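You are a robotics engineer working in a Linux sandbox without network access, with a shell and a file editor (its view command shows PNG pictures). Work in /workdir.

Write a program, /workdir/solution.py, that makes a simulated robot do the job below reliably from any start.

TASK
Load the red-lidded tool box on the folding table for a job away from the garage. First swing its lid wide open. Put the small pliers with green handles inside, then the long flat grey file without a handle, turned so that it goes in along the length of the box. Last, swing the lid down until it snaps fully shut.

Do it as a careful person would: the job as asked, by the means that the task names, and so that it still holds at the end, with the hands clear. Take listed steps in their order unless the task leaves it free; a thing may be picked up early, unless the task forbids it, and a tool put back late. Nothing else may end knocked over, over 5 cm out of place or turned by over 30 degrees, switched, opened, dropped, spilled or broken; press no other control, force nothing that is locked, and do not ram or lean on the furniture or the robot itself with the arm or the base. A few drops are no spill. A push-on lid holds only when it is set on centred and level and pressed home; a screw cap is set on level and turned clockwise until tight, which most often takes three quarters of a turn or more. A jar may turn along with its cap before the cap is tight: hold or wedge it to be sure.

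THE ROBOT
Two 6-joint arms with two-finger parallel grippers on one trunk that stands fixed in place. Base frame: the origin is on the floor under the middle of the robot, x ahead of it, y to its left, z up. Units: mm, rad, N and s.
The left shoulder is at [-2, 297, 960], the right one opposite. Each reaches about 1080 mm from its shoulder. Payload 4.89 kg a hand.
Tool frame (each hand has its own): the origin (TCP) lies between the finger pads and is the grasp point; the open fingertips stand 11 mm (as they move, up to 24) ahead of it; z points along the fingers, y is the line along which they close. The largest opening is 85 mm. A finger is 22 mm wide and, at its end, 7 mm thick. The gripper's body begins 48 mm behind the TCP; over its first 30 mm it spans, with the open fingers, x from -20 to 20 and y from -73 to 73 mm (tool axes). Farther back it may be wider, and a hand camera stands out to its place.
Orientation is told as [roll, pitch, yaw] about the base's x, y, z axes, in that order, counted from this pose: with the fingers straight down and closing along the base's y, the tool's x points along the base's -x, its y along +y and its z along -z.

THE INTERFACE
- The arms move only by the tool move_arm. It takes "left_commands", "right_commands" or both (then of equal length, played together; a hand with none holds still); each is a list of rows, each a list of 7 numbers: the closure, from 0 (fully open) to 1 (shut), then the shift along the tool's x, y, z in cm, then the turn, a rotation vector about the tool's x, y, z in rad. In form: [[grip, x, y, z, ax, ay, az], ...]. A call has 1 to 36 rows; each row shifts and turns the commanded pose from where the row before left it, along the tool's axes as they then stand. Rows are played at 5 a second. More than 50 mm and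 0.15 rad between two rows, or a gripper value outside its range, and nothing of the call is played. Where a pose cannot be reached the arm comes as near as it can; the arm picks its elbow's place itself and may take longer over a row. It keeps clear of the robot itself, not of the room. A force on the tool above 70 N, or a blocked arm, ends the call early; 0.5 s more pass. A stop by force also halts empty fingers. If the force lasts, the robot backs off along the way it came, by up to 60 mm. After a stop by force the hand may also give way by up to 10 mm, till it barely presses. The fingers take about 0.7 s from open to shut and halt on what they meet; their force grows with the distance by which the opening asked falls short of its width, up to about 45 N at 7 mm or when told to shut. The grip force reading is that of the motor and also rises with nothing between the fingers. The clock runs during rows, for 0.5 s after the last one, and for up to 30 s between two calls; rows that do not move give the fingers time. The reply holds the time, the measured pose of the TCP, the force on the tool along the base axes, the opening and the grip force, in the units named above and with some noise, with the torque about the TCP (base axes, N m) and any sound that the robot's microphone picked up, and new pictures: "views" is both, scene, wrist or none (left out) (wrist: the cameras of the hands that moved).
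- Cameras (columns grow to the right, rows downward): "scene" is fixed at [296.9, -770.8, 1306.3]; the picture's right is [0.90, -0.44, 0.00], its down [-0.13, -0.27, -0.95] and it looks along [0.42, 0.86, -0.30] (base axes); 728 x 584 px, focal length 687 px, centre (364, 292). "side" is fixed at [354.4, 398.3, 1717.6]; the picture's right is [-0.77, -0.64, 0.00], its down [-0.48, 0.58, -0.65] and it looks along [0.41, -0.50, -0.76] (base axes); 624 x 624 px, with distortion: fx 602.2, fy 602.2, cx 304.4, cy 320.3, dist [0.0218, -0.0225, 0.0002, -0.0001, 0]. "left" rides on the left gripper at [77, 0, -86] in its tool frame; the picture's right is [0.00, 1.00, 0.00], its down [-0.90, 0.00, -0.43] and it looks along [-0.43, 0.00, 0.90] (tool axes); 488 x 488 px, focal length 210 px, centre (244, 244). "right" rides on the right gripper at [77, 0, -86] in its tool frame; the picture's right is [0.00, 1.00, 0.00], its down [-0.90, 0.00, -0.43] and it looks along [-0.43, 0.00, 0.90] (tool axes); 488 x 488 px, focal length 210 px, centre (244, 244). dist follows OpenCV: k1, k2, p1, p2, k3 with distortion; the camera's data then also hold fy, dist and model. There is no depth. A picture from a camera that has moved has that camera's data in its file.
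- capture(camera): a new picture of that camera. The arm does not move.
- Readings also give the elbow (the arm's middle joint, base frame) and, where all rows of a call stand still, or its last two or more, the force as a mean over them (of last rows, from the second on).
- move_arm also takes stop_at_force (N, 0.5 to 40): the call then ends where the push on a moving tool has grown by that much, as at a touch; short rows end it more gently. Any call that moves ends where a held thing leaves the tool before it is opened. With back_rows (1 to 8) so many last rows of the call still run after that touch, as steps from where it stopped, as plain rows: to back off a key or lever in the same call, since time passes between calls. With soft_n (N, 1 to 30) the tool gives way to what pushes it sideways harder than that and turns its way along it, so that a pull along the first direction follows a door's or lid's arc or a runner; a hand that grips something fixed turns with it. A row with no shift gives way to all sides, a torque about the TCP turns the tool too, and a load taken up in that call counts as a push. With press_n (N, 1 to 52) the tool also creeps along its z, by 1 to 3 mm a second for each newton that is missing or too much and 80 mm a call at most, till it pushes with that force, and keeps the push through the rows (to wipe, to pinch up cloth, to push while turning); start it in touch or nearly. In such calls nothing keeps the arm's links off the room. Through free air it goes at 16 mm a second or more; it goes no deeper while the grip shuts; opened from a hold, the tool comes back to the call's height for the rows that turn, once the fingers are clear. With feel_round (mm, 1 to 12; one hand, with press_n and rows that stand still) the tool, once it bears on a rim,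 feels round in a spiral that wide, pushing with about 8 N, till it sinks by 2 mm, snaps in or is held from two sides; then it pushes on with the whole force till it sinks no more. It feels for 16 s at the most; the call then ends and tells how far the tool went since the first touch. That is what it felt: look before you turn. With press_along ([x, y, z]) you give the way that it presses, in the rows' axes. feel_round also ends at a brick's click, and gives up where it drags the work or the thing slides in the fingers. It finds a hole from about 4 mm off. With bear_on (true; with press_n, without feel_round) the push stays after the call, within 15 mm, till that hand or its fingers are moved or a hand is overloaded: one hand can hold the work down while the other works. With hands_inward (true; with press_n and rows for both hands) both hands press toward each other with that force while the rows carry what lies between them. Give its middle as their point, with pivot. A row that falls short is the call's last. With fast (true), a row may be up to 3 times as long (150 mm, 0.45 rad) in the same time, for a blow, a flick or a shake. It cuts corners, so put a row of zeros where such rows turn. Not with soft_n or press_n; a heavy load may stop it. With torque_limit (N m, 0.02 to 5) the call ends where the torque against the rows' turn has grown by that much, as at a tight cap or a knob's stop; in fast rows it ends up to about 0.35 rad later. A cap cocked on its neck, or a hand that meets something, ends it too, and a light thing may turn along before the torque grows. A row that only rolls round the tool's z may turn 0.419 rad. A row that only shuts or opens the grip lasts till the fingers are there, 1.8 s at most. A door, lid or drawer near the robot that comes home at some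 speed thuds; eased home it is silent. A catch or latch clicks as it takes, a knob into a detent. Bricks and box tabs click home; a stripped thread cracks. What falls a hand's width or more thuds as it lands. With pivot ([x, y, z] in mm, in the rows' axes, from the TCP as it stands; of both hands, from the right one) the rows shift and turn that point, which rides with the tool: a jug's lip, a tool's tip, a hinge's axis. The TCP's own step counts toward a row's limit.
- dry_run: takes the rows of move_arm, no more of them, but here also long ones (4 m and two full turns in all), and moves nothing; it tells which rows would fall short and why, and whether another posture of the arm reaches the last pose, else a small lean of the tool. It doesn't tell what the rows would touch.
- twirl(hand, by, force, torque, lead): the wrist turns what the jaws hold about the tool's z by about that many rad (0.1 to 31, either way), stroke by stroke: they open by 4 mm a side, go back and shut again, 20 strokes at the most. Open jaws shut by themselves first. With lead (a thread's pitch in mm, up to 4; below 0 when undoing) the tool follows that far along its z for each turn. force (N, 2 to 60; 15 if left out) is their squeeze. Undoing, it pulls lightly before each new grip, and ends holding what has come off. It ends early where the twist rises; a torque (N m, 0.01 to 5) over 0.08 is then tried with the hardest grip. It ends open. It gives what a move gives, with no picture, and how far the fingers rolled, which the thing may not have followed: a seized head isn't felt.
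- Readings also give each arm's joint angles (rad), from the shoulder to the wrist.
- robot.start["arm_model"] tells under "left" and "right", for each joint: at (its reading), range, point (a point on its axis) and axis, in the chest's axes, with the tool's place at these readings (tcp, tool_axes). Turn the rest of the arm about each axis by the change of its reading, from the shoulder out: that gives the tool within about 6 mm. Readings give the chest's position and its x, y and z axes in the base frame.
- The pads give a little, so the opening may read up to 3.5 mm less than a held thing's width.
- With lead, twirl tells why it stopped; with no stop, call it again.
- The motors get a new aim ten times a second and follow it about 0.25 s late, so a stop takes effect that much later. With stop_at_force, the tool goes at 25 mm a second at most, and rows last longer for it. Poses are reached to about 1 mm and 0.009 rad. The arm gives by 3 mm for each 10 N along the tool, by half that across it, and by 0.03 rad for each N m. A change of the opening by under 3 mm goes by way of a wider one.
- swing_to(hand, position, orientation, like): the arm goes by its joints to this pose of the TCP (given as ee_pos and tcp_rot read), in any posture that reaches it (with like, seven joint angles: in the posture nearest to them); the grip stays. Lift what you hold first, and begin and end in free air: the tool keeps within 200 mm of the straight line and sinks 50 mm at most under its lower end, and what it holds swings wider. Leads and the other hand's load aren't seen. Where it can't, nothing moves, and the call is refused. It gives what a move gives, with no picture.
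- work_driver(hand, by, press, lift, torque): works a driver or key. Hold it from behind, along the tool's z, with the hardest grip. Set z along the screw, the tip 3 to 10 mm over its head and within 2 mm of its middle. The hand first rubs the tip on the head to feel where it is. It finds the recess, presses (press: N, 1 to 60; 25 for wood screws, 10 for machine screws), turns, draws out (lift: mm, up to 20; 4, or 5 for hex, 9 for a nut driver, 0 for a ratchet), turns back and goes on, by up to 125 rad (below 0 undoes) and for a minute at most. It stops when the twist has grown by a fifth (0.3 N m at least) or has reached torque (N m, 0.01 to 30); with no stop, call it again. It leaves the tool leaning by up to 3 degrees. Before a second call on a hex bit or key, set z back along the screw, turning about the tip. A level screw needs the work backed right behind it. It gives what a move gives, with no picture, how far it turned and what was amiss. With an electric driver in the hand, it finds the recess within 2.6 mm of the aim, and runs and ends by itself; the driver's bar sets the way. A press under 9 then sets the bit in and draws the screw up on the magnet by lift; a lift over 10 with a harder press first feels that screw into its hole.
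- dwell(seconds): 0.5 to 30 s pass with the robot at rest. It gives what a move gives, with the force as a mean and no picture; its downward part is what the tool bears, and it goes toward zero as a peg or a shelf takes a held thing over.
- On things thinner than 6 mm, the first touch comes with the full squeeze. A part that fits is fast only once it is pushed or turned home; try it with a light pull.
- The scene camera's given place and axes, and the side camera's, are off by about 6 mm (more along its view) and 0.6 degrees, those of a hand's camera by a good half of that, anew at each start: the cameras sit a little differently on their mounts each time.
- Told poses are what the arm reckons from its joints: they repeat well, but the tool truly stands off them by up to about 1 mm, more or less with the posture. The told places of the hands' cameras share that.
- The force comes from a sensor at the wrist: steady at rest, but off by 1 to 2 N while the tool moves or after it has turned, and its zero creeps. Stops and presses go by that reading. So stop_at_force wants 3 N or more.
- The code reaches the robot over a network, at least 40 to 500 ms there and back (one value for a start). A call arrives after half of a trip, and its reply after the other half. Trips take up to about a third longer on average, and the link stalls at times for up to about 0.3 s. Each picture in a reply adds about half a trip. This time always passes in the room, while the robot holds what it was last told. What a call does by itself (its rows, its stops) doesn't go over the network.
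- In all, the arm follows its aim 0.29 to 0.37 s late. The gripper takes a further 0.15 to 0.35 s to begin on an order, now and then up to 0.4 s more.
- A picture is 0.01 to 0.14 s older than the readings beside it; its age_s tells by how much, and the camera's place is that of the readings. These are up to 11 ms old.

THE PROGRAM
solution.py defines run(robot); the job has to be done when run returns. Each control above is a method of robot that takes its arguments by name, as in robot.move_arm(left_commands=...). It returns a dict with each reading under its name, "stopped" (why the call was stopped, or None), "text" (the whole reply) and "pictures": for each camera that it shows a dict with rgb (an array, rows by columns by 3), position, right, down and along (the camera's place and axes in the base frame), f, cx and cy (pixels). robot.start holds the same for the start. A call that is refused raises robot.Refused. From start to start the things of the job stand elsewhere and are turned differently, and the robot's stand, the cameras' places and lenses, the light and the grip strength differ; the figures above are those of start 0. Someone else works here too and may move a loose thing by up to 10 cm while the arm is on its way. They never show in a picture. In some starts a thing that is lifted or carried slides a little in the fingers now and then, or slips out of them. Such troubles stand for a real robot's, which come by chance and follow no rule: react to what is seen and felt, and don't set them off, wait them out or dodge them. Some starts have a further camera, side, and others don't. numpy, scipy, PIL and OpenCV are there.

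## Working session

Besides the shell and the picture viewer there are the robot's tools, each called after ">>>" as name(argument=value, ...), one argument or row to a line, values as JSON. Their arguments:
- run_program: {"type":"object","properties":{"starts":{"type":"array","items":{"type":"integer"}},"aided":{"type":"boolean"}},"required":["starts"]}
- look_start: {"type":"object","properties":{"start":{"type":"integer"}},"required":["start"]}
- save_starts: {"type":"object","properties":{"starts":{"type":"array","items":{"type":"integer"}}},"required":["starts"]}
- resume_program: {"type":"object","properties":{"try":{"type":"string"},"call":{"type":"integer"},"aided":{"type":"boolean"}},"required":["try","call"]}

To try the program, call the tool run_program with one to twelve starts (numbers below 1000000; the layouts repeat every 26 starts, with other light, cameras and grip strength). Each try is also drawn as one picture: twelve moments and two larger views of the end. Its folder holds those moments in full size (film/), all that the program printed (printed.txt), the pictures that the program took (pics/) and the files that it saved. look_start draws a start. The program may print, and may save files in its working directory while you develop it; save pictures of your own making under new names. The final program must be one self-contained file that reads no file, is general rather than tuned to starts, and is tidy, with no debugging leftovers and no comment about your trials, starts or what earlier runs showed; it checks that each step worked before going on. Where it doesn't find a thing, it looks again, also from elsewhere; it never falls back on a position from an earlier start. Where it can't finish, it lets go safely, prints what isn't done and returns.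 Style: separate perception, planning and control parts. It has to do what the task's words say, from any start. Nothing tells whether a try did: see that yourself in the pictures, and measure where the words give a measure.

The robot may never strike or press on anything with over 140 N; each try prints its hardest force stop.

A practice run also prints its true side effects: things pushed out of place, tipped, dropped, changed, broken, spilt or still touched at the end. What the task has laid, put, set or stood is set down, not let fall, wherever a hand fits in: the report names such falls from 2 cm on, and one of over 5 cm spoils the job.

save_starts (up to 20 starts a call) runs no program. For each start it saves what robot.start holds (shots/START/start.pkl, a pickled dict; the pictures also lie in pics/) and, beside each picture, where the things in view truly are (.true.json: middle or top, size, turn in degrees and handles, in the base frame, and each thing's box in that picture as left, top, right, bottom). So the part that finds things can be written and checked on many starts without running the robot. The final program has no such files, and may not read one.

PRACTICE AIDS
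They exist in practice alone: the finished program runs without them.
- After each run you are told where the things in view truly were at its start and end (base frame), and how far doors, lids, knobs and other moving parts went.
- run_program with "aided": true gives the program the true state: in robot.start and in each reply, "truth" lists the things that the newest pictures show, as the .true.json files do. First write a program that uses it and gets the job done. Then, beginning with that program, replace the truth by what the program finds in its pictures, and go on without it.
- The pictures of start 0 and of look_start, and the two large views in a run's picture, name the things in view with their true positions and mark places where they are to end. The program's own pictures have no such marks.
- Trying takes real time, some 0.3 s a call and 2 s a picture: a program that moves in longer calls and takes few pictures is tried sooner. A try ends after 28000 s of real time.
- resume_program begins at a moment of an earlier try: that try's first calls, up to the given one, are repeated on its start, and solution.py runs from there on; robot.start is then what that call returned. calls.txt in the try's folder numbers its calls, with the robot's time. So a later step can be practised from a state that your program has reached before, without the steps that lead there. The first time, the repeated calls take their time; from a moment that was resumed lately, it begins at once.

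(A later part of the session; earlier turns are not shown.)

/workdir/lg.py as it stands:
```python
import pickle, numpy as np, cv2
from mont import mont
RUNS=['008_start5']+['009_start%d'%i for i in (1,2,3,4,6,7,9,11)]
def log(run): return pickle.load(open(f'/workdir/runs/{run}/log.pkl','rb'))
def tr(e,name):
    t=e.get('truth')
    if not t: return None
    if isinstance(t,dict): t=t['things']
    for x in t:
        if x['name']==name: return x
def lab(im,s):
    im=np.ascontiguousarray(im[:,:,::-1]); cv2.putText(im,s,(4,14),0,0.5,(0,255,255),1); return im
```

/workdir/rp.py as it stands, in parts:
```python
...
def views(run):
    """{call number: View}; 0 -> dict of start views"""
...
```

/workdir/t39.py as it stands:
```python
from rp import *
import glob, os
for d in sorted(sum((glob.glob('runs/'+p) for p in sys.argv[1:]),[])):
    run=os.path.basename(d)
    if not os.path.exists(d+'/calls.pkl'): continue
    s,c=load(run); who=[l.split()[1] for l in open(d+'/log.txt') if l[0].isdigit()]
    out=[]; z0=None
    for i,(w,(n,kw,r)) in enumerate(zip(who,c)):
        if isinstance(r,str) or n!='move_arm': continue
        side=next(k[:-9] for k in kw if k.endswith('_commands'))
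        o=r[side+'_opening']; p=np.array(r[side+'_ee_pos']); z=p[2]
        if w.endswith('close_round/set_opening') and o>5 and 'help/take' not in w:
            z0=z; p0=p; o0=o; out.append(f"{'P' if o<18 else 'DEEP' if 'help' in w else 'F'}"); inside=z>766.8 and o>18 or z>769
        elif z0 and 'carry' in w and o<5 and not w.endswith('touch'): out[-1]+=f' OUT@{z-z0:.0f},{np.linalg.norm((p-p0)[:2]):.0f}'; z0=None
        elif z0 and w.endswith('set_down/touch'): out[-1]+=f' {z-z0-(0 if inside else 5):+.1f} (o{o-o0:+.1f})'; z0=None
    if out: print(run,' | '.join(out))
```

```bash
cd /workdir && sed -i "s/'help\/take' not in w/'aid\/take' not in w/; s/'DEEP' if 'help' in w/'DEEP' if 'aid' in w/" t39.py && python t39.py '024*'; for s in 63 59; do echo == $s; grep -v dry_run runs/024_start$s/log.txt | awk '/SEE file/{f=1} f' | cut -c1-220 | sed -n 1,130p; done
```

```text
024_start31 P OUT@19,1 | P -0.5 (o+0.0) | DEEP OUT@133,14 | DEEP -0.6 (o+0.0)
024_start53 P +1.2 (o+0.0) | DEEP -0.8 (o+0.0)
024_start58 P +1.5 (o+0.0) | DEEP -0.3 (o+0.0)
024_start59 P +2.1 (o+0.0) | DEEP -0.2 (o+0.0)
024_start62 P -0.4 (o+0.0) | DEEP -0.3 (o+0.0)
024_start63 P +0.3 (o+0.0) | F -0.8 (o+0.0)
024_start67 P OUT@156,11 | P +4.0 (o+0.0) | DEEP -1.5 (o-0.4)
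024_start69 P +1.1 (o+0.0) | F -1.0 (o+0.0)
024_start73 P +2.2 (o+0.0) | DEEP -0.4 (o+0.0)
024_start75 P +4.3 (o+0.0) | DEEP -1.2 (o+0.0)
024_start76 P +4.7 (o+0.0) | DEEP -0.5 (o+0.0)
024_start77 P OUT@156,18 | P +0.1 (o+0.0) | DEEP -0.4 (o+0.0)
== 63
   SEE file in=False q=0.89/0.57 (array([604.8, -19.2]), 74) err [-1.2  2. ] -0.6
8 open_lid/swing_lid/check_from_tab/check_box/look_from t=34.6 r n=2 p=[572.4, -102.5, 892.4] F=[-1.0, 1.5, -0.2] o=85.2  
9 open_lid/swing_lid/check_from_tab/check_box/look_from capture 
   BOX [ 774.2 -101.6  739.9    0.4    0.1] err [-1.   0.4 -0.1  0.4  0.1] tab [-1.  -0.3  0.1] | old [-1.   0.1 -0.1  0.3] tab [-1.  -0.5 -0.1]
10 open_lid/swing_lid/creep t=39.6 r n=10 p=[651.7, -102.5, 877.9] F=[-1.0, -0.5, -0.4] o=85.2  
11 open_lid/swing_lid/set_opening t=41.9 r n=4 p=[651.7, -102.5, 877.7] F=[-2.1, -1.6, 0.0] o=69.9  
12 open_lid/swing_lid/follow t=49.1 r n=30 p=[925.6, -100.1, 1088.3] F=[1.1, -2.2, -1.7] o=69.9  
13 open_lid/swing_lid/set_opening t=51.3 r n=4 p=[925.5, -99.7, 1087.8] F=[-0.7, -0.8, 0.2] o=85.2  
14 open_lid/swing_lid t=52.8 r n=3 p=[876.1, -100.3, 1151.0] F=[0.7, -0.9, 0.2] o=85.2  
15 open_lid/check_from_tab/check_box/look_from t=54.2 r n=2 p=[890.0, -100.6, 1151.5] F=[0.5, -1.3, -0.4] o=85.2  
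16 open_lid/check_from_tab/check_box/look_from capture 
   BOX [777.4 -99.8 739.9   0.2 105. ] err [ 2.2  1.2 -0.1  0.2  0. ] tab [ 2.2  1.7 -0.1] | old [-1.  -0.6 -0.1  0.4] tab [-1.   0.5 -0.1]
17 stow/search/use/park t=59.2 r n=16 p=[381.1, -379.6, 1248.7] F=[1.5, -1.1, -0.3] o=85.2  
19 stow/search/look_from t=62.9 l n=12 p=[647.0, 193.2, 1003.9] F=[-0.3, -0.1, 0.1] o=85.2  
20 stow/search/look_from capture 
   SEE pliers in=False q=0.92/0.35 (array([666.7, 189.3]), 114) err [ 0.3 -2. ] 1.0
23 stow/fetch/transfer t=68.0 l n=10 p=[652.4, 183.3, 924.4] F=[2.5, 1.5, 1.1] o=21.9  
24 stow/fetch/transfer/take/creep t=74.6 l n=15 p=[653.9, 183.0, 787.7] F=[-0.2, 0.1, -0.1] o=21.9  
25 stow/fetch/transfer/take/look_closely capture 
   SEE pliers in=False q=0.96/0.24 (array([665.2, 191.4]), 114) err [ 2.8 -1.3] 0.9
26 stow/fetch/transfer/take/close_round t=76.5 l n=2 p=[652.6, 183.1, 779.4] F=[0.0, 0.2, 0.1] o=21.9  
27 stow/fetch/transfer/take/close_round/touch t=78.9 l n=8 p=[652.6, 183.3, 764.4] F=[-0.5, -0.2, 0.9] o=21.9 stopped in row 8 (left hand): the force on the tool changed by as much as was asked; the c 
28 stow/fetch/transfer/take/close_round t=80.2 l n=2 p=[652.6, 183.0, 765.5] F=[-0.3, -0.4, -0.4] o=21.9  
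29 stow/fetch/transfer/take/close_round/set_opening t=82.3 l n=4 p=[652.6, 183.1, 765.5] F=[-0.1, -0.2, 0.0] o=12.3  
30 stow/fetch/transfer/carry t=84.1 l n=4 p=[652.6, 183.4, 783.6] F=[-0.1, 0.1, -1.8] o=12.3  
31 stow/fetch/transfer/carry t=88.8 l n=19 p=[791.9, -25.5, 924.5] F=[0.6, 0.9, -1.4] o=12.3  
32 stow/fetch/transfer/carry/set_down t=95.2 l n=14 p=[794.0, -23.9, 788.9] F=[0.2, -0.2, -0.6] o=12.3  
33 stow/fetch/transfer/carry/set_down/touch t=97.9 l n=9 p=[794.1, -24.4, 770.8] F=[-0.2, -0.2, -0.8] o=12.3 stopped in row 9 (left hand): the force on the tool changed by as much as was asked; the c 
34 stow/fetch/transfer/let_go/set_opening t=99.9 l n=4 p=[793.4, -24.4, 770.9] F=[0.0, 0.1, -0.3] o=21.9  
35 stow/fetch/transfer/let_go t=102.4 l n=8 p=[793.0, -24.7, 924.0] F=[0.2, 0.3, -0.5] o=21.9  
36 stow/search/use/park t=107.0 l n=18 p=[378.3, 377.8, 1250.5] F=[-3.3, -2.3, -1.7] o=21.9  
38 stow/search/look_from t=111.6 r n=17 p=[762.0, -25.0, 939.3] F=[2.1, -2.2, 0.1] o=85.2  
39 stow/search/look_from capture 
   SEE pliers in=True q=0.86/0.35 (array([810.5, -21.7]), 90) err [ 2.2 -0.6] -0.8
41 stow/search/look_from t=114.6 r n=6 p=[584.4, -19.3, 1005.1] F=[1.3, -2.1, -0.2] o=85.2  
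42 stow/search/look_from capture 
   SEE file in=False q=0.90/0.57 (array([603.2, -19.3]), 76) err [-0.7  0.5] 0.8
44 stow/fetch/drag_clear t=120.5 r n=5 p=[582.8, -14.3, 923.9] F=[1.4, -1.2, 0.3] o=50.4  
45 stow/fetch/drag_clear/creep t=127.5 r n=16 p=[607.5, -21.2, 780.0] F=[-0.4, -0.5, 0.4] o=50.4  
46 stow/fetch/drag_clear/touch t=129.9 r n=8 p=[610.6, -20.9, 766.6] F=[0.1, 0.2, 1.1] o=50.4 stopped in row 8 (right hand): the force on the tool changed by as much as was asked; the  
47 stow/fetch/drag_clear/drag t=132.8 r n=10 p=[596.2, -31.3, 766.5] F=[2.9, 1.1, 7.3] o=50.7  
48 stow/fetch/drag_clear t=135.6 r n=9 p=[582.3, -14.5, 919.0] F=[0.1, -0.7, -0.7] o=50.4  
50 stow/search/look_from t=137.8 r n=5 p=[567.6, -32.1, 1005.6] F=[0.1, -0.2, -1.1] o=85.2  
51 stow/search/look_from capture 
   SEE file in=False q=0.91/0.57 (array([594. , -24.8]), 78) err [-0.9  0.7] 0.2
53 stow/fetch/drag_clear t=143.6 r n=4 p=[574.0, -20.9, 923.5] F=[0.6, -0.1, -0.3] o=50.4  
54 stow/fetch/drag_clear/creep t=150.4 r n=16 p=[598.2, -26.3, 782.0] F=[-0.1, 0.3, -0.8] o=50.4  
55 stow/fetch/drag_clear/touch t=152.8 r n=8 p=[601.5, -25.6, 766.5] F=[0.7, -0.2, 1.6] o=50.4 stopped in row 8 (right hand): the force on the tool changed by as much as was asked; the  
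56 stow/fetch/drag_clear/drag t=155.3 r n=8 p=[594.3, -31.0, 766.2] F=[3.0, 2.6, 7.1] o=50.7  
57 stow/fetch/drag_clear t=158.1 r n=9 p=[572.3, -20.1, 919.9] F=[-0.4, -0.4, 0.2] o=50.4  
59 stow/search/look_from t=160.2 r n=4 p=[566.5, -31.0, 1005.1] F=[0.5, -0.1, 0.3] o=85.2  
60 stow/search/look_from capture 
   SEE file in=False q=0.90/0.57 (array([590.5, -25.4]), 80) err [-1.2  1. ] -0.3
62 stow/fetch/drag_clear t=167.1 r n=4 p=[571.1, -21.9, 924.0] F=[0.7, -0.3, 0.0] o=50.4  
63 stow/fetch/drag_clear/creep t=174.1 r n=16 p=[594.6, -26.2, 780.0] F=[-0.6, 0.2, -0.1] o=50.4  
64 stow/fetch/drag_clear/touch t=176.4 r n=8 p=[598.4, -26.4, 766.3] F=[0.3, 0.1, 1.6] o=50.4 stopped in row 7 (right hand): the force on the tool changed by as much as was asked; the  
65 stow/fetch/drag_clear/drag t=179.0 r n=8 p=[594.6, -28.3, 766.4] F=[1.6, 1.5, 8.2] o=51.3  
66 stow/fetch/drag_clear t=181.8 r n=9 p=[569.7, -21.8, 919.6] F=[0.2, 0.2, -1.0] o=50.4  
68 stow/search/look_from t=183.8 r n=4 p=[566.3, -28.6, 1004.6] F=[1.0, 0.0, -0.3] o=85.2  
69 stow/search/look_from capture 
   SEE file in=False q=0.90/0.57 (array([590.1, -26.2]), 80) err [-0.3  0.8] 0.3
71 stow/fetch/drag_clear t=190.8 r n=4 p=[570.5, -23.2, 924.1] F=[-0.3, 0.5, 1.2] o=50.4  
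72 stow/fetch/drag_clear/creep t=197.8 r n=16 p=[594.0, -26.7, 780.0] F=[-0.1, -0.6, 0.1] o=50.4  
73 stow/fetch/drag_clear/touch t=200.2 r n=8 p=[597.6, -27.1, 766.5] F=[1.0, 0.6, -0.6] o=50.4 stopped in row 8 (right hand): the force on the tool changed by as much as was asked; the  
74 stow/fetch/drag_clear/drag t=202.5 r n=7 p=[594.7, -28.5, 766.4] F=[3.9, 0.2, 7.4] o=50.7  
75 stow/fetch/drag_clear t=205.3 r n=9 p=[568.6, -22.8, 919.2] F=[0.6, 0.2, -1.2] o=50.4  
77 stow/search/look_from t=207.3 r n=4 p=[566.4, -29.4, 1005.3] F=[0.3, -0.9, -1.4] o=85.2  
78 stow/search/look_from capture 
   SEE file in=False q=0.89/0.57 (array([589.5, -26. ]), 79) err [-0.6  1.1] -1.2
80 stow/fetch/drag_clear t=213.0 r n=4 p=[569.7, -22.4, 923.7] F=[0.0, -0.1, 0.1] o=50.4  
81 stow/fetch/drag_clear/creep t=220.1 r n=16 p=[594.2, -27.9, 780.6] F=[-0.1, -0.2, -0.6] o=50.4  
82 stow/fetch/drag_clear/touch t=222.4 r n=8 p=[597.0, -27.6, 766.7] F=[0.1, 0.8, 1.6] o=50.4 stopped in row 8 (right hand): the force on the tool changed by as much as was asked; the  
83 stow/fetch/drag_clear/drag t=225.0 r n=8 p=[594.5, -23.0, 766.4] F=[2.5, -1.9, 8.5] o=50.7  
84 stow/fetch/drag_clear t=227.7 r n=9 p=[567.7, -21.4, 920.3] F=[0.0, 0.8, -0.5] o=50.4  
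85 stow/check_from_afar/check_box/look_from t=230.2 r n=8 p=[647.0, -100.5, 1140.3] F=[-0.5, 1.0, -0.3] o=85.2  
86 stow/check_from_afar/check_box/look_from capture 
   BOX [779.7 -99.4 739.9  -0.4 105. ] err [ 4.4  1.6 -0.1 -0.4  0. ] tab [ 4.4  0.4 -0.1] | old [ 2.2  1.2 -0.1  0.2] tab [ 2.2  1.7 -0.1]
88 stow/search/look_from t=233.8 r n=8 p=[565.2, -21.5, 1005.3] F=[1.2, -0.1, -0.1] o=85.2  
89 stow/search/look_from capture 
   SEE file in=False q=0.90/0.57 (array([589.4, -25. ]), 80) err [-1.6  0.8] -0.3
91 stow/fetch/drag_clear t=239.5 r n=4 p=[569.7, -22.1, 924.2] F=[0.5, 1.1, 0.5] o=50.4  
92 stow/fetch/drag_clear/creep t=246.5 r n=16 p=[593.3, -24.8, 780.5] F=[-0.1, -0.7, -0.6] o=50.4  
93 stow/fetch/drag_clear/touch t=248.7 r n=8 p=[596.6, -26.0, 766.6] F=[-0.1, -0.2, 1.1] o=50.4 stopped in row 7 (right hand): the force on the tool changed by as much as was asked; the  
94 stow/fetch/drag_clear/drag t=251.3 r n=8 p=[594.3, -21.5, 766.4] F=[2.1, -1.9, 7.2] o=50.7  
95 stow/fetch/drag_clear t=254.0 r n=9 p=[569.8, -22.4, 920.3] F=[0.6, 0.2, 0.1] o=50.4  
97 stow/search/look_from t=256.1 r n=4 p=[564.4, -21.9, 1005.0] F=[0.7, 0.8, -0.8] o=85.2  
98 stow/search/look_from capture 
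   SEE file in=False q=0.89/0.57 (array([588.9, -26.3]), 81) err [-0.1  0.5] 0.9
101 stow/fetch/transfer t=263.8 r n=12 p=[586.8, -39.3, 923.9] F=[1.8, -2.2, -1.3] o=38.1  
102 stow/fetch/transfer/take/creep t=270.4 r n=15 p=[587.1, -40.2, 786.0] F=[0.1, -0.3, 1.1] o=38.1  
103 stow/fetch/transfer/take/look_closely capture 
   SEE file in=False q=0.89/0.4 (array([589.5, -26.9]), 80) err [0.4 1.2] 0.3
104 stow/fetch/transfer/take/close_round t=273.6 r n=2 p=[587.4, -40.1, 778.9] F=[-1.0, -1.1, 1.1] o=38.1  
105 stow/fetch/transfer/take/close_round/touch t=276.1 r n=8 p=[586.9, -40.3, 762.5] F=[0.4, -0.1, 0.8] o=38.1 stopped in row 8 (right hand): the force on the tool changed by as much as was asked; the  
106 stow/fetch/transfer/take/close_round t=277.4 r n=2 p=[586.7, -40.4, 763.6] F=[0.2, 0.2, 0.2] o=38.1  
107 stow/fetch/transfer/take/close_round/set_opening t=279.6 r n=4 p=[586.8, -40.3, 763.8] F=[0.5, 0.4, 0.4] o=24.3  
108 stow/fetch/transfer/carry t=281.3 r n=4 p=[586.7, -40.4, 782.8] F=[0.7, 0.4, -2.7] o=24.3  
109 stow/fetch/transfer/carry t=285.3 r n=15 p=[760.5, -100.2, 924.6] F=[0.8, 0.4, -2.5] o=24.3  
110 stow/fetch/transfer/carry/set_down t=291.7 r n=14 p=[761.0, -100.6, 787.0] F=[0.9, -0.2, -0.6] o=24.3  
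111 stow/fetch/transfer/carry/set_down/touch t=294.4 r n=9 p=[761.6, -99.7, 768.0] F=[-0.9, 0.1, 0.4] o=24.3 stopped in row 9 (right hand): the force on the tool changed by as much as was asked; the  
112 stow/fetch/transfer/let_go/set_opening t=296.6 r n=4 p=[761.5, -99.6, 768.0] F=[-0.8, 0.5, -0.3] o=33.3  
113 stow/fetch/transfer/let_go t=299.1 r n=8 p=[760.8, -100.8, 923.9] F=[0.2, 0.6, -1.7] o=33.3  
115 stow/search/look_from t=303.2 r n=14 p=[762.7, -86.2, 939.8] F=[-1.7, 2.3, -1.1] o=84.9  
116 stow/search/look_from capture 
   SEE file in=True q=0.75/0.57 (array([763.4, -84.3]), 90) err [-1.7  1.4] -0.1
117 shut_lid/check_from_afar/check_box/look_from t=307.6 r n=8 p=[646.8, -99.3, 1140.2] F=[-2.0, 2.7, -0.5] o=84.9  
118 shut_lid/check_from_afar/check_box/look_from capture 
   BOX [ 780.2 -100.1  739.9   -0.2  105. ] err [ 5.   0.9 -0.1 -0.2  0. ] tab [ 5.   0.2 -0.1] | old [ 2.2  1.2 -0.1  0.2] tab [ 2.2  1.7 -0.1]
119 shut_lid/swing_lid/check_from_tab/check_box/look_from t=310.9 r n=8 p=[894.1, -101.0, 1150.9] F=[-3.1, 3.6, -1.3] o=84.9  
120 shut_lid/swing_lid/check_from_tab/check_box/look_from capture 
   BOX [777.8 -99.9 739.9   0.2 105. ] err [ 2.6  1.1 -0.1  0.2  0. ] tab [ 2.6  1.6 -0.1] | old [ 2.2  1.2 -0.1  0.2] tab [ 2.2  1.7 -0.1]
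121 shut_lid/swing_lid/creep t=315.9 r n=9 p=[939.8, -99.3, 1086.4] F=[-0.3, -0.6, 0.0] o=84.9  
122 shut_lid/swing_lid/set_opening t=318.1 r n=4 p=[939.8, -99.4, 1086.9] F=[2.4, -0.7, 2.0] o=69.9  
123 shut_lid/swing_lid/follow t=325.2 r n=31 p=[654.4, -99.4, 879.9] F=[-0.5, -2.1, 7.2] o=69.9  ['heard: click']
124 shut_lid/swing_lid/set_opening t=328.4 r n=4 p=[654.5, -99.3, 879.8] F=[-0.6, -0.3, -0.9] o=85.2  
125 shut_lid/swing_lid t=329.9 r n=3 p=[576.9, -99.6, 891.4] F=[0.9, -0.2, -1.5] o=85.2  
126 shut_lid/check_from_tab/check_box/look_from t=331.3 r n=2 p=[576.5, -100.6, 891.6] F=[-0.6, 0.8, -0.7] o=85.2  
127 shut_lid/check_from_tab/check_box/look_from capture 
   BOX [776.6 -98.6 739.9   0.4  -0. ] err [-0.7  0.4 -0.1  0.4 -0. ] tab [-0.7 -0.4 -0.2] | old [ 0.6 -0.9 -0.1  0.2] tab [ 0.6 -1.2 -0.1]
128 park t=335.8 r n=14 p=[378.4, -379.8, 1250.6] F=[1.9, -1.1, -0.3] o=85.2  
== 59
   SEE file in=False q=0.87/0.57 (array([603.2, 277.4]), 89) err [0.6 1.7] 0.3
8 open_lid/swing_lid/check_from_tab/check_box/look_from t=24.0 r n=2 p=[573.2, -52.3, 892.4] F=[-1.1, -3.1, -0.3] o=85.2  
9 open_lid/swing_lid/check_from_tab/check_box/look_from capture 
   BOX [774.8 -52.7 740.4  -0.3  -0. ] err [ 0.  -0.2  0.4 -0.3 -0. ] tab [0.  0.3 0.3] | old [ 0.3 -0.4  0.4 -0.1] tab [ 0.3 -0.2  0.4]
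10 open_lid/swing_lid/creep t=28.7 r n=9 p=[651.8, -52.0, 877.9] F=[0.0, -0.4, -0.2] o=85.2  
11 open_lid/swing_lid/set_opening t=30.7 r n=4 p=[651.8, -52.2, 878.0] F=[-0.2, -3.0, 0.9] o=69.9  
12 open_lid/swing_lid/follow t=37.8 r n=31 p=[926.0, -51.4, 1089.2] F=[1.9, 0.2, -1.3] o=69.9  
13 open_lid/swing_lid/set_opening t=39.8 r n=4 p=[926.1, -51.3, 1089.2] F=[1.0, 1.4, 0.2] o=85.2  
14 open_lid/swing_lid t=41.2 r n=3 p=[876.1, -51.7, 1151.8] F=[0.1, 1.0, 0.2] o=85.2  
15 open_lid/check_from_tab/check_box/look_from t=42.4 r n=2 p=[891.1, -52.7, 1152.3] F=[-0.1, 1.6, 0.5] o=85.2  
16 open_lid/check_from_tab/check_box/look_from capture 
   BOX [778.9 -51.3 740.4  -0.  105. ] err [ 3.7 -0.3  0.4 -0.   0. ] tab [ 3.7 -0.4  0.4] | old [-0.5 -1.7  0.4 -0.3] tab [-0.5 -2.5  0.4]
17 stow/search/use/park t=47.3 r n=17 p=[379.4, -379.0, 1253.6] F=[1.3, 2.7, 0.3] o=85.2  
19 stow/search/look_from t=50.5 l n=11 p=[648.9, 240.2, 1005.6] F=[-0.1, 0.0, -0.3] o=85.2  
20 stow/search/look_from capture 
   SEE pliers in=False q=0.94/0.35 (array([663.7, 240.3]), 114) err [2.4 0.3] 1.0
23 stow/fetch/transfer t=55.0 l n=10 p=[649.8, 235.1, 923.8] F=[-0.9, 4.2, -1.7] o=21.6  
24 stow/fetch/transfer/take/creep t=61.5 l n=15 p=[650.9, 234.1, 788.8] F=[0.4, -0.2, 0.3] o=21.6  
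25 stow/fetch/transfer/take/look_closely capture 
   SEE pliers in=False q=0.96/0.24 (array([665. , 240.3]), 114) err [ 1.9 -0.4] 0.5
26 stow/fetch/transfer/take/close_round t=63.2 l n=2 p=[651.5, 234.8, 779.7] F=[0.3, -0.1, 0.3] o=21.6  
27 stow/fetch/transfer/take/close_round/touch t=65.5 l n=8 p=[651.3, 234.8, 763.8] F=[0.6, 0.2, 0.8] o=21.6 stopped in row 8 (left hand): the force on the tool changed by as much as was asked; the c 
28 stow/fetch/transfer/take/close_round t=66.7 l n=2 p=[651.2, 234.8, 765.1] F=[0.4, 0.3, -0.2] o=21.6  
29 stow/fetch/transfer/take/close_round/set_opening t=68.7 l n=4 p=[651.2, 234.8, 765.1] F=[0.4, 0.1, -0.2] o=12.3  
30 stow/fetch/transfer/carry t=70.3 l n=4 p=[650.7, 233.9, 784.3] F=[0.3, -0.1, -1.9] o=12.3  
31 stow/fetch/transfer/carry t=74.9 l n=19 p=[794.2, 23.8, 924.8] F=[0.2, 1.5, -2.0] o=12.3  
32 stow/fetch/transfer/carry/set_down t=81.2 l n=14 p=[795.5, 23.7, 789.1] F=[-0.1, -0.5, -1.4] o=12.3  
33 stow/fetch/transfer/carry/set_down/touch t=83.4 l n=9 p=[795.5, 23.5, 772.2] F=[0.2, 0.3, -0.8] o=12.3 stopped in row 8 (left hand): the force on the tool changed by as much as was asked; the c 
34 stow/fetch/transfer/let_go/set_opening t=85.5 l n=4 p=[794.6, 24.2, 772.4] F=[0.2, 0.3, 0.3] o=21.6  
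35 stow/fetch/transfer/let_go t=87.9 l n=8 p=[794.2, 23.4, 924.6] F=[0.4, 0.5, 0.1] o=21.6  
37 stow/search/look_from t=91.5 l n=13 p=[764.3, 23.2, 939.9] F=[1.1, -5.1, 2.2] o=85.2  
38 stow/search/look_from capture 
   SEE pliers in=True q=0.87/0.35 (array([808.8,  23.5]), 91) err [2.4 1. ] 0.2
40 stow/search/look_from t=94.8 l n=9 p=[582.5, 278.3, 1004.9] F=[1.0, -5.2, 2.7] o=85.2  
41 stow/search/look_from capture 
   SEE file in=False q=0.90/0.57 (array([599.2, 279. ]), 88) err [-1.  -2.2] -0.8
45 stow/fetch/transfer t=103.3 l n=15 p=[599.9, 296.6, 924.7] F=[-0.1, 1.0, 0.0] o=38.4  
46 stow/fetch/transfer/take_with_aid t=107.5 r n=17 p=[594.2, 117.3, 925.0] F=[3.5, 3.3, 1.1] o=38.1  
47 stow/fetch/transfer/take_with_aid/take/creep t=114.6 r n=17 p=[596.1, 181.3, 787.2] F=[-0.1, 0.4, 0.3] o=38.1  
48 stow/fetch/transfer/take_with_aid/take/look_closely capture 
   SEE file in=False q=0.36/0.4 (array([580.3, 404.6]), 92) err [-198.9  -50.5] 3.8
49 stow/fetch/transfer/take_with_aid/let_go/set_opening t=118.5 r n=4 p=[596.8, 181.9, 787.1] F=[0.2, -0.1, 0.0] o=33.9  
50 stow/fetch/transfer/take_with_aid/let_go t=120.9 r n=8 p=[594.8, 117.0, 924.7] F=[0.1, 0.5, -0.6] o=33.9  
51 stow/fetch/transfer/take_with_aid/park t=125.1 r n=17 p=[381.0, -379.5, 1251.2] F=[-2.8, -0.3, -0.2] o=33.9  
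52 stow/fetch/transfer/let_go/set_opening t=126.9 l n=4 p=[600.0, 296.5, 924.8] F=[-0.2, 0.9, 0.4] o=33.6  
53 stow/fetch/transfer/let_go t=128.1 l n=2 p=[600.0, 296.5, 924.8] F=[-0.3, 0.9, 0.3] o=33.6  
54 stow/check_from_afar/check_box/use/park t=131.9 l n=15 p=[379.1, 380.6, 1249.5] F=[0.9, -5.5, 1.9] o=33.6  
55 stow/check_from_afar/check_box/look_from t=135.1 r n=12 p=[649.8, -50.8, 1141.3] F=[-2.9, -2.2, -0.6] o=85.2  
56 stow/check_from_afar/check_box/look_from capture 
   BOX [781.  -51.7 740.4  -0.3 105. ] err [ 5.7 -0.7  0.4 -0.3  0. ] tab [ 5.7 -1.6  0.4] | old [ 3.7 -0.3  0.4 -0. ] tab [ 3.7 -0.4  0.4]
57 stow/search/use/park t=139.0 r n=12 p=[379.4, -380.3, 1248.3] F=[-2.6, 0.2, -0.6] o=85.2  
59 stow/search/look_from t=142.0 l n=10 p=[577.9, 278.3, 1005.5] F=[0.7, -5.5, 2.5] o=85.2  
60 stow/search/look_from capture 
   SEE file in=False q=0.90/0.57 (array([621.2, 205.4]), 88) err [-1.3 -2.7] 0.5
61 stow/search/use/park t=148.7 l n=10 p=[380.9, 381.2, 1249.8] F=[0.9, -5.5, 2.0] o=85.2  
63 stow/search/look_from t=153.3 r n=18 p=[599.8, 205.0, 1004.3] F=[-2.6, -0.1, -1.8] o=85.2  
64 stow/search/look_from capture 
   SEE file in=False q=0.90/0.57 (array([625.2, 203.3]), 88) err [0.6 1.3] 0.5
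68 stow/fetch/transfer t=161.0 r n=14 p=[625.1, 185.3, 924.1] F=[-0.5, 0.9, 0.4] o=38.1  
69 stow/fetch/transfer/take_with_aid t=165.2 l n=17 p=[629.4, 362.8, 923.6] F=[0.8, 1.4, 0.1] o=38.1  
70 stow/fetch/transfer/take_with_aid/take/creep t=172.2 l n=16 p=[626.5, 301.0, 787.2] F=[-0.2, 0.2, -0.7] o=38.1  
71 stow/fetch/transfer/take_with_aid/take/look_closely capture 
   SEE file in=False q=0.89/0.4 (array([623.3, 208.8]), 88) err [-4.8 -0.7] 0.2
72 stow/fetch/transfer/take_with_aid/take/close_round t=175.1 l n=2 p=[626.3, 297.7, 780.0] F=[-0.5, 0.8, -0.4] o=38.1  
73 stow/fetch/transfer/take_with_aid/take/close_round/touch t=177.4 l n=8 p=[626.5, 290.3, 765.2] F=[0.5, -0.3, 0.9] o=38.1 stopped in row 8 (left hand): the force on the tool changed by as much as was asked; the c 
74 stow/fetch/transfer/take_with_aid/take/close_round t=178.6 l n=2 p=[626.4, 290.4, 766.2] F=[0.3, 0.4, -0.1] o=38.1  
75 stow/fetch/transfer/take_with_aid/take/close_round/set_opening t=180.8 l n=4 p=[626.4, 290.5, 766.4] F=[0.2, 0.4, 0.8] o=24.0  
76 stow/fetch/transfer/take_with_aid t=182.4 l n=4 p=[626.3, 287.5, 786.8] F=[0.3, -0.3, -1.0] o=24.0  
77 stow/fetch/transfer/take_with_aid/creep t=188.3 r n=14 p=[625.2, 197.0, 803.6] F=[0.5, 0.3, 0.8] o=38.1  
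78 stow/fetch/transfer/take_with_aid/close_round t=189.5 r n=2 p=[622.7, 198.0, 794.2] F=[0.4, 0.2, 1.2] o=38.1  
79 stow/fetch/transfer/take_with_aid/close_round/touch t=193.0 r n=13 p=[623.1, 201.3, 762.8] F=[-0.1, 0.8, 0.9] o=38.1 stopped in row 13 (right hand): the force on the tool changed by as much as was asked; the 
80 stow/fetch/transfer/take_with_aid/close_round t=194.2 r n=2 p=[623.2, 201.1, 763.9] F=[0.5, 1.0, 0.0] o=38.1  
81 stow/fetch/transfer/take_with_aid/close_round/set_opening t=196.4 r n=4 p=[623.4, 201.2, 764.2] F=[2.8, -1.4, 0.1] o=24.3  
82 stow/fetch/transfer/take_with_aid/let_go/set_opening t=198.4 l n=4 p=[626.7, 287.2, 786.7] F=[0.3, -0.4, 0.2] o=33.3  
83 stow/fetch/transfer/take_with_aid/let_go t=200.6 l n=7 p=[627.3, 335.9, 924.0] F=[-0.2, -0.7, 0.2] o=33.3  
84 stow/fetch/transfer/take_with_aid/park t=204.6 l n=16 p=[380.2, 380.0, 1250.8] F=[0.9, -7.4, 2.7] o=33.3  
85 stow/fetch/transfer/carry t=206.2 r n=4 p=[625.2, 198.9, 783.9] F=[0.5, -0.6, -3.0] o=24.3  
86 stow/fetch/transfer/carry t=210.8 r n=19 p=[758.1, -53.7, 923.4] F=[0.2, 0.9, -1.8] o=24.3  
87 stow/fetch/transfer/carry/set_down t=217.1 r n=14 p=[758.1, -52.9, 789.0] F=[-0.3, -0.6, -2.6] o=24.3  
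88 stow/fetch/transfer/carry/set_down/touch t=219.6 r n=9 p=[759.2, -54.0, 769.0] F=[0.9, 0.7, 0.8] o=24.3 stopped in row 9 (right hand): the force on the tool changed by as much as was asked; the  
89 stow/fetch/transfer/let_go/set_opening t=221.7 r n=4 p=[759.2, -54.0, 769.0] F=[0.7, 0.4, -0.2] o=33.6  
90 stow/fetch/transfer/let_go t=224.1 r n=8 p=[758.7, -53.2, 924.1] F=[0.0, 0.2, -0.2] o=33.6  
92 stow/search/look_from t=227.8 r n=14 p=[763.9, -51.6, 940.3] F=[-2.5, -0.7, -1.8] o=85.2  
93 stow/search/look_from capture 
   SEE file in=True q=0.80/0.57 (array([761.4, -50.8]), 90) err [-0.2  2.4] 0.3
94 shut_lid/check_from_afar/check_box/look_from t=231.9 r n=8 p=[649.5, -50.8, 1140.6] F=[-3.2, -2.2, -1.8] o=85.2  
95 shut_lid/check_from_afar/check_box/look_from capture 
   BOX [781.2 -51.7 740.4  -0.4 105. ] err [ 5.9 -0.7  0.4 -0.4  0. ] tab [ 5.9 -1.7  0.4] | old [ 3.7 -0.3  0.4 -0. ] tab [ 3.7 -0.4  0.4]
96 shut_lid/swing_lid/check_from_tab/check_box/look_from t=234.9 r n=8 p=[895.4, -51.5, 1151.1] F=[-2.2, -2.7, -1.7] o=85.2  
97 shut_lid/swing_lid/check_from_tab/check_box/look_from capture 
   BOX [779.  -51.5 740.4  -0.  105. ] err [ 3.7 -0.5  0.4 -0.   0. ] tab [ 3.7 -0.6  0.4] | old [ 3.7 -0.3  0.4 -0. ] tab [ 3.7 -0.4  0.4]
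98 shut_lid/swing_lid/creep t=239.8 r n=9 p=[941.3, -51.8, 1087.3] F=[-0.1, 0.2, 0.4] o=85.2  
99 shut_lid/swing_lid/set_opening t=241.8 r n=4 p=[941.2, -51.7, 1087.6] F=[-1.5, -2.8, 2.3] o=69.9  
100 shut_lid/swing_lid/follow t=248.8 r n=31 p=[654.5, -49.6, 880.2] F=[-2.3, -3.3, 6.0] o=69.9  ['heard: click']
101 shut_lid/swing_lid/set_opening t=251.2 r n=4 p=[654.5, -49.6, 880.1] F=[-0.2, -1.8, 0.7] o=85.2  
102 shut_lid/swing_lid t=252.8 r n=4 p=[577.3, -49.1, 892.2] F=[0.7, -1.2, 0.8] o=85.2  
103 shut_lid/check_from_tab/check_box/look_from t=254.0 r n=2 p=[577.3, -51.4, 892.7] F=[0.7, -0.9, 0.2] o=85.2  
104 shut_lid/check_from_tab/check_box/look_from capture 
   BOX [778.3 -49.3 740.4  -0.3   0.1] err [ 0.1 -0.3  0.4 -0.3  0.1] tab [0.1 0.4 0.6] | old [ 0.7 -2.5  0.4 -0. ] tab [ 0.7 -2.4  0.4]
105 park t=258.3 r n=15 p=[381.0, -379.0, 1251.3] F=[0.8, 1.6, 0.1] o=85.2  
```

```bash
cd /workdir && cat t40.py; for s in 69 31 58 73 77 53; do echo == $s; awk '/SEE file/{f=1} f' runs/024_start$s/log.txt | grep -E 'SEE file|drag_clear/(touch|drag)|would fall|carry t' | cut -c1-200 ; done
```

```text
from t3 import *
import sys
from functools import partial
np.set_printoptions(suppress=True,linewidth=200,precision=0)
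class NoClutter:
    def at(self,p): return 0.0
for i in range(26):
    s,T=shot(i); tb=tbox(T['tool box'],T['tool box lid']); box=Box(*tb[:4],105.)
    t=T['flat file']; c=np.array(t['centre'])+about('z',t['yaw'])@[-25,0,0]; f=File(c[0],c[1],740,t['yaw'])
    line=f'{i} box {box.numbers[:2]} file {box.frame.to_local(f.middle)[:2]} yaw {wrap(2*(f.yaw-box.yaw-90))/2:.0f}'
    for name,tw in (('R',1),('L',-1)):
        pl=partial(plan_deep_grasps,toward_helper=np.array([0,tw]))
        t0=time.time(); g=pl(f,box,NoClutter())
        if g: line+=f' | {name} ok c{g[0].cost:.1f}'
        else:
            goal=free_place(f,box,NoClutter(),pl,1)
            line+=f' | {name} '+('NONE' if goal is None else f'drag to {box.frame.to_local(goal.middle)[:2]} ({len(plan_drags(f,goal,box))}) {time.time()-t0:.1f}s')
    print(line, '' if plan_grasps(f,box,NoClutter()) else 'PLAIN NEEDS DRAG')
== 69
   SEE file in=False q=0.87/0.57 (array([632.9,  84.3]), 80) err [ 1.5 -1.2] -0.3
30 stow/fetch/transfer/carry t=76.3 l n=4 p=[701.6, 182.7, 784.4] F=[0.0, 0.3, -2.1] o=12.4  
31 stow/fetch/transfer/carry t=81.0 l n=19 p=[816.8, -46.8, 924.8] F=[0.5, -0.1, -2.3] o=12.4  
   SEE file in=False q=0.90/0.57 (array([633.1,  85.3]), 80) err [ 0.5 -1.2] 0.1
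   SEE file in=False q=0.64/0.4 (array([632.6,  84.9]), 79) err [ 1.  -1.6] -0.5
52 stow/fetch/transfer/carry t=132.9 r n=4 p=[638.1, 111.9, 783.2] F=[-0.3, -0.1, -2.2] o=24.4  
53 stow/fetch/transfer/carry t=137.6 r n=19 p=[782.9, -108.8, 922.6] F=[-0.3, 0.6, -2.1] o=24.4  
   SEE file in=True q=0.77/0.57 (array([ 784.6, -135.3]), 92) err [0.3 0.5] 0.1
== 31
   SEE file in=False q=0.86/0.57 (array([676.7,  27.1]), 83) err [-3.2 -0.7] -0.3
30 stow/fetch/transfer/carry t=72.7 l n=4 p=[702.4, 234.4, 784.3] F=[0.3, 0.4, -0.4] o=0.0  
31 stow/fetch/transfer/carry t=73.5 l n=19 p=[702.5, 234.6, 784.1] F=[0.3, 0.3, -0.5] o=0.0 stopped in row 1 (left hand): the held thing left the tool; the commanded pose is now the  
64 stow/fetch/transfer/carry t=139.6 l n=4 p=[680.8, 287.5, 784.4] F=[0.0, 0.0, -1.9] o=12.5  
65 stow/fetch/transfer/carry t=144.3 l n=19 p=[844.4, 73.1, 923.4] F=[-1.0, 0.1, -1.4] o=12.5  
   SEE file in=False q=0.87/0.57 (array([677.2,  27. ]), 83) err [-3.2 -0.2] 0.3
80 stow/fetch/drag_clear/touch t=184.8 r n=8 p=[676.5, 26.7, 768.2] F=[-0.4, 0.4, 1.7] o=50.4 stopped in row 8 (right hand): the force on the tool changed by as much as was asked; the  
81 stow/fetch/drag_clear/drag t=187.9 r n=12 p=[636.8, 27.7, 767.9] F=[2.9, -0.3, 7.8] o=50.9  
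   SEE file in=False q=0.89/0.57 (array([639.2,  27.2]), 93) err [-2.2 -0.3] 0.2
   SEE file in=False q=0.90/0.4 (array([639.7,  27.2]), 93) err [-2.2  0.1] 0.2
106 stow/fetch/transfer/carry t=243.4 r n=4 p=[639.3, 23.1, 784.2] F=[0.2, -0.5, -1.3] o=24.5  
107 stow/fetch/transfer/carry t=245.3 r n=15 p=[640.7, 11.5, 897.8] F=[0.2, -0.1, -0.9] o=0.0 stopped in row 7 (right hand): the held thing left the tool; the commanded pose is now the 
   SEE file in=True q=0.30/0.57 (array([894.6, -17.6]), 91) err [ 64.8 253.1] -3.9
   SEE file in=False q=0.89/0.57 (array([637. ,  26.8]), 95) err [-1.8  0.4] -0.3
   SEE file in=False q=0.90/0.4 (array([635.7,  24.2]), 95) err [ 0.6 -1.2] 0.0
135 stow/fetch/transfer/carry t=308.6 r n=4 p=[637.3, 22.6, 784.1] F=[-0.3, -0.4, -3.0] o=24.5  
136 stow/fetch/transfer/carry t=312.3 r n=15 p=[812.1, -49.0, 923.3] F=[-0.4, -0.5, -2.9] o=24.5  
   SEE file in=True q=0.82/0.57 (array([812.9, -46.2]), 90) err [-1.8  1.9] 0.2
== 58
   SEE file in=False q=0.85/0.57 (array([622. ,   8.6]), 86) err [-0.6 -1.8] 0.3
44 stow/fetch/transfer/carry t=117.1 l n=4 p=[613.4, 274.5, 783.7] F=[0.3, 0.0, -1.6] o=12.5  
45 stow/fetch/transfer/carry t=121.7 l n=19 p=[791.5, 69.4, 923.8] F=[0.7, 0.8, -2.0] o=12.5  
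   SEE file in=False q=0.89/0.57 (array([622. ,   9.1]), 87) err [-1.1 -1.8] 0.7
60 stow/fetch/drag_clear/touch t=163.1 r n=8 p=[625.3, 9.1, 767.6] F=[0.6, 0.7, -0.4] o=50.5 stopped in row 8 (right hand): the force on the tool changed by as much as was asked; the  
61 stow/fetch/drag_clear/drag t=165.7 r n=9 p=[596.0, 9.4, 767.6] F=[3.3, 1.1, 6.9] o=50.5  
   SEE file in=False q=0.88/0.57 (array([594.1,   8.8]), 92) err [ 0.1 -2.1] -0.5
   SEE file in=False q=0.92/0.4 (array([596.1,   6.9]), 92) err [ 2.1 -0.1] -0.5
86 stow/fetch/transfer/carry t=225.1 r n=4 p=[594.4, 4.4, 783.8] F=[0.5, -0.1, -2.1] o=24.4  
87 stow/fetch/transfer/carry t=229.0 r n=15 p=[760.3, -37.6, 923.3] F=[0.1, -0.3, -1.2] o=24.4  
   SEE file in=True q=0.72/0.57 (array([760.7, -34.5]), 89) err [-1.5  0.2] 0.4
== 73
   SEE file in=False q=0.64/0.57 (array([646.2, -57.8]), 86) err [-1.3 -0.7] 0.3
30 stow/fetch/transfer/carry t=75.6 l n=4 p=[703.4, 184.1, 783.4] F=[-0.8, 0.0, -1.7] o=12.4  
31 stow/fetch/transfer/carry t=80.3 l n=19 p=[841.6, -27.5, 922.8] F=[0.3, 0.2, -1.5] o=12.4  
   SEE file in=False q=0.88/0.57 (array([646.1, -59.3]), 87) err [ 0.2 -0.6] 0.6
47 stow/fetch/drag_clear/touch t=123.2 r n=8 p=[652.8, -59.6, 766.6] F=[-0.5, 0.3, 0.5] o=50.5 stopped in row 8 (right hand): the force on the tool changed by as much as was asked; the  
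48 stow/fetch/drag_clear/drag t=125.0 r n=4 p=[644.8, -58.9, 766.6] F=[3.5, 0.1, 7.1] o=50.8  
   SEE file in=False q=0.89/0.57 (array([638.6, -57.7]), 89) err [-0.2 -0.8] 0.3
   SEE file in=False q=0.92/0.4 (array([639.1, -60.7]), 90) err [ 2.7 -0.3] 0.6
73 stow/fetch/transfer/carry t=185.1 r n=4 p=[638.5, -62.6, 782.8] F=[0.0, 0.2, -2.4] o=24.3  
74 stow/fetch/transfer/carry t=189.0 r n=15 p=[810.6, -102.7, 923.5] F=[-0.5, 0.5, -2.4] o=24.3  
   SEE file in=True q=0.75/0.57 (array([ 811.6, -101.2]), 89) err [-0.8  0.6] -0.7
== 77
   SEE file in=False q=0.89/0.57 (array([592.2,  95. ]), 85) err [-1.9 -2.2] -0.2
30 stow/fetch/transfer/carry t=85.0 l n=4 p=[652.0, 233.3, 784.3] F=[0.0, -0.3, -2.0] o=12.4  
31 stow/fetch/transfer/carry t=87.2 l n=19 p=[652.7, 250.6, 922.0] F=[-0.5, 0.4, -0.8] o=0.0 stopped in row 8 (left hand): the held thing left the tool; the commanded pose is now the  
50 stow/fetch/transfer/carry t=122.3 l n=4 p=[635.4, 244.4, 784.6] F=[-0.1, 0.2, -2.6] o=12.4  
51 stow/fetch/transfer/carry t=126.9 l n=19 p=[793.6, 24.5, 924.0] F=[-0.3, -0.1, -1.5] o=12.4  
   SEE file in=False q=0.88/0.57 (array([592.6,  94. ]), 85) err [-0.9 -1.7] 0.2
66 stow/fetch/drag_clear/touch t=166.5 r n=8 p=[599.8, 93.5, 768.2] F=[0.6, 0.3, 0.9] o=50.4 stopped in row 7 (right hand): the force on the tool changed by as much as was asked; the  
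67 stow/fetch/drag_clear/drag t=168.1 r n=4 p=[591.0, 93.9, 768.1] F=[3.3, 0.8, 6.7] o=50.4  
   SEE file in=False q=0.91/0.57 (array([584.6,  94.4]), 89) err [-1.4 -2.3] 0.5
   SEE file in=False q=0.90/0.4 (array([585.7,  96.4]), 89) err [-3.4 -1.3] 0.5
92 stow/fetch/transfer/carry t=225.1 r n=4 p=[584.8, 89.8, 784.6] F=[0.1, 0.1, -1.5] o=24.4  
93 stow/fetch/transfer/carry t=229.2 r n=17 p=[759.0, -52.8, 924.3] F=[-0.8, -0.3, -1.9] o=24.4  
   SEE file in=True q=0.77/0.57 (array([760.1, -50.9]), 89) err [-1.1  0.1] -0.6
== 53
   SEE file in=False q=0.87/0.57 (array([597.5,  68.2]), 89) err [-1.2  1.5] -0.9
30 stow/fetch/transfer/carry t=83.3 l n=4 p=[652.8, 183.2, 784.6] F=[0.2, 0.0, -1.5] o=12.4  
31 stow/fetch/transfer/carry t=88.1 l n=19 p=[793.1, -26.6, 925.7] F=[-0.1, -1.7, -0.5] o=12.4  
   SEE file in=False q=0.90/0.57 (array([596.6,  68.2]), 89) err [-1.2  0.6] -0.8
46 stow/fetch/drag_clear/touch t=130.6 r n=8 p=[604.6, 67.9, 767.1] F=[-0.4, -0.7, 0.9] o=50.3 stopped in row 7 (right hand): the force on the tool changed by as much as was asked; the  
47 stow/fetch/drag_clear/drag t=132.4 r n=4 p=[595.3, 68.5, 767.0] F=[2.5, -0.7, 7.7] o=50.3  
   SEE file in=False q=0.90/0.57 (array([587.5,  67.7]), 92) err [-0.7  0.4] -0.1
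   SEE file in=False q=0.85/0.4 (array([587. ,  67.7]), 91) err [-0.7 -0.1] -1.0
72 stow/fetch/transfer/carry t=194.9 r n=4 p=[587.4, 64.0, 784.1] F=[0.3, 0.0, -1.0] o=24.5  
73 stow/fetch/transfer/carry t=199.3 r n=17 p=[761.6, -102.6, 924.9] F=[-0.1, 0.2, -1.5] o=24.5  
   SEE file in=True q=0.78/0.57 (array([ 762.3, -101.6]), 90) err [-0.4  1.3] -0.5
```

```bash
cd /workdir && cat mont.py; ls runs/024_start63/pics runs/024_start69/pics | head -60; python - <<'E'
import cv2, numpy as np, glob
fs=sorted(glob.glob('runs/024_start63/pics/*_right.png'))
print(fs)
from rp import *
V=views('024_start63'); W=views('024_start69')
ims=[V[k].picture['rgb'][...,:3] for k in (42,51,60,98)]+[W[k].picture['rgb'][...,:3] for k in W if k and 'search' in W[k].who][2:4]
im=np.vstack([np.hstack(ims[:3]),np.hstack(ims[3:6])])
cv2.imwrite('v/a.png',im[...,::-1])
E
```

```text
import sys, cv2, numpy as np
def mont(imgs, cols, out, scale=1.0):
    imgs=[cv2.resize(i,None,fx=scale,fy=scale,interpolation=cv2.INTER_AREA if scale<1 else cv2.INTER_CUBIC) if scale!=1 else i for i in imgs]
    h=max(i.shape[0] for i in imgs); w=max(i.shape[1] for i in imgs)
    rows=(len(imgs)+cols-1)//cols
    M=np.zeros((rows*h,cols*w,3),np.uint8)
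    for k,i in enumerate(imgs):
        M[(k//cols)*h:(k//cols)*h+i.shape[0],(k%cols)*w:(k%cols)*w+i.shape[1]]=i
    cv2.imwrite(out,M)
if __name__=='__main__':
    out=sys.argv[1]; cols=int(sys.argv[2]); sc=float(sys.argv[3])
    mont([cv2.imread(f) for f in sys.argv[4:]],cols,out,sc)
runs/024_start63/pics:
000_left.json
000_left.png
000_right.json
000_right.png
000_scene.json
000_scene.png
000_side.json
000_side.png
004_right.json
004_right.png
007_right.json
007_right.png
009_right.json
009_right.png
012_right.json
012_right.png
022_right.json
022_right.png
027_left.json
027_left.png
034_left.json
034_left.png
053_right.json
053_right.png
056_right.json
056_right.png
068_right.json
068_right.png
079_right.json
079_right.png
091_right.json
091_right.png
101_right.json
101_right.png
111_right.json
111_right.png
114_right.json
114_right.png
125_right.json
125_right.png
131_right.json
131_right.png
146_right.json
146_right.png
148_right.json
148_right.png
150_right.json
150_right.png
158_right.json
158_right.png

runs/024_start69/pics:
000_left.json
000_left.png
000_right.json
000_right.png
000_scene.json
000_scene.png
000_side.json
['runs/024_start63/pics/000_right.png', 'runs/024_start63/pics/004_right.png', 'runs/024_start63/pics/007_right.png', 'runs/024_start63/pics/009_right.png', 'runs/024_start63/pics/012_right.png', 'runs/024_start63/pics/022_right.png', 'runs/024_start63/pics/053_right.png', 'runs/024_start63/pics/056_right.png', 'runs/024_start63/pics/068_right.png', 'runs/024_start63/pics/079_right.png', 'runs/024_start63/pics/091_right.png', 'runs/024_start63/pics/101_right.png', 'runs/024_start63/pics/111_right.png', 'runs/024_start63/pics/114_right.png', 'runs/024_start63/pics/125_right.png', 'runs/024_start63/pics/131_right.png', 'runs/024_start63/pics/146_right.png',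 'runs/024_start63/pics/148_right.png', 'runs/024_start63/pics/150_right.png', 'runs/024_start63/pics/158_right.png']
```

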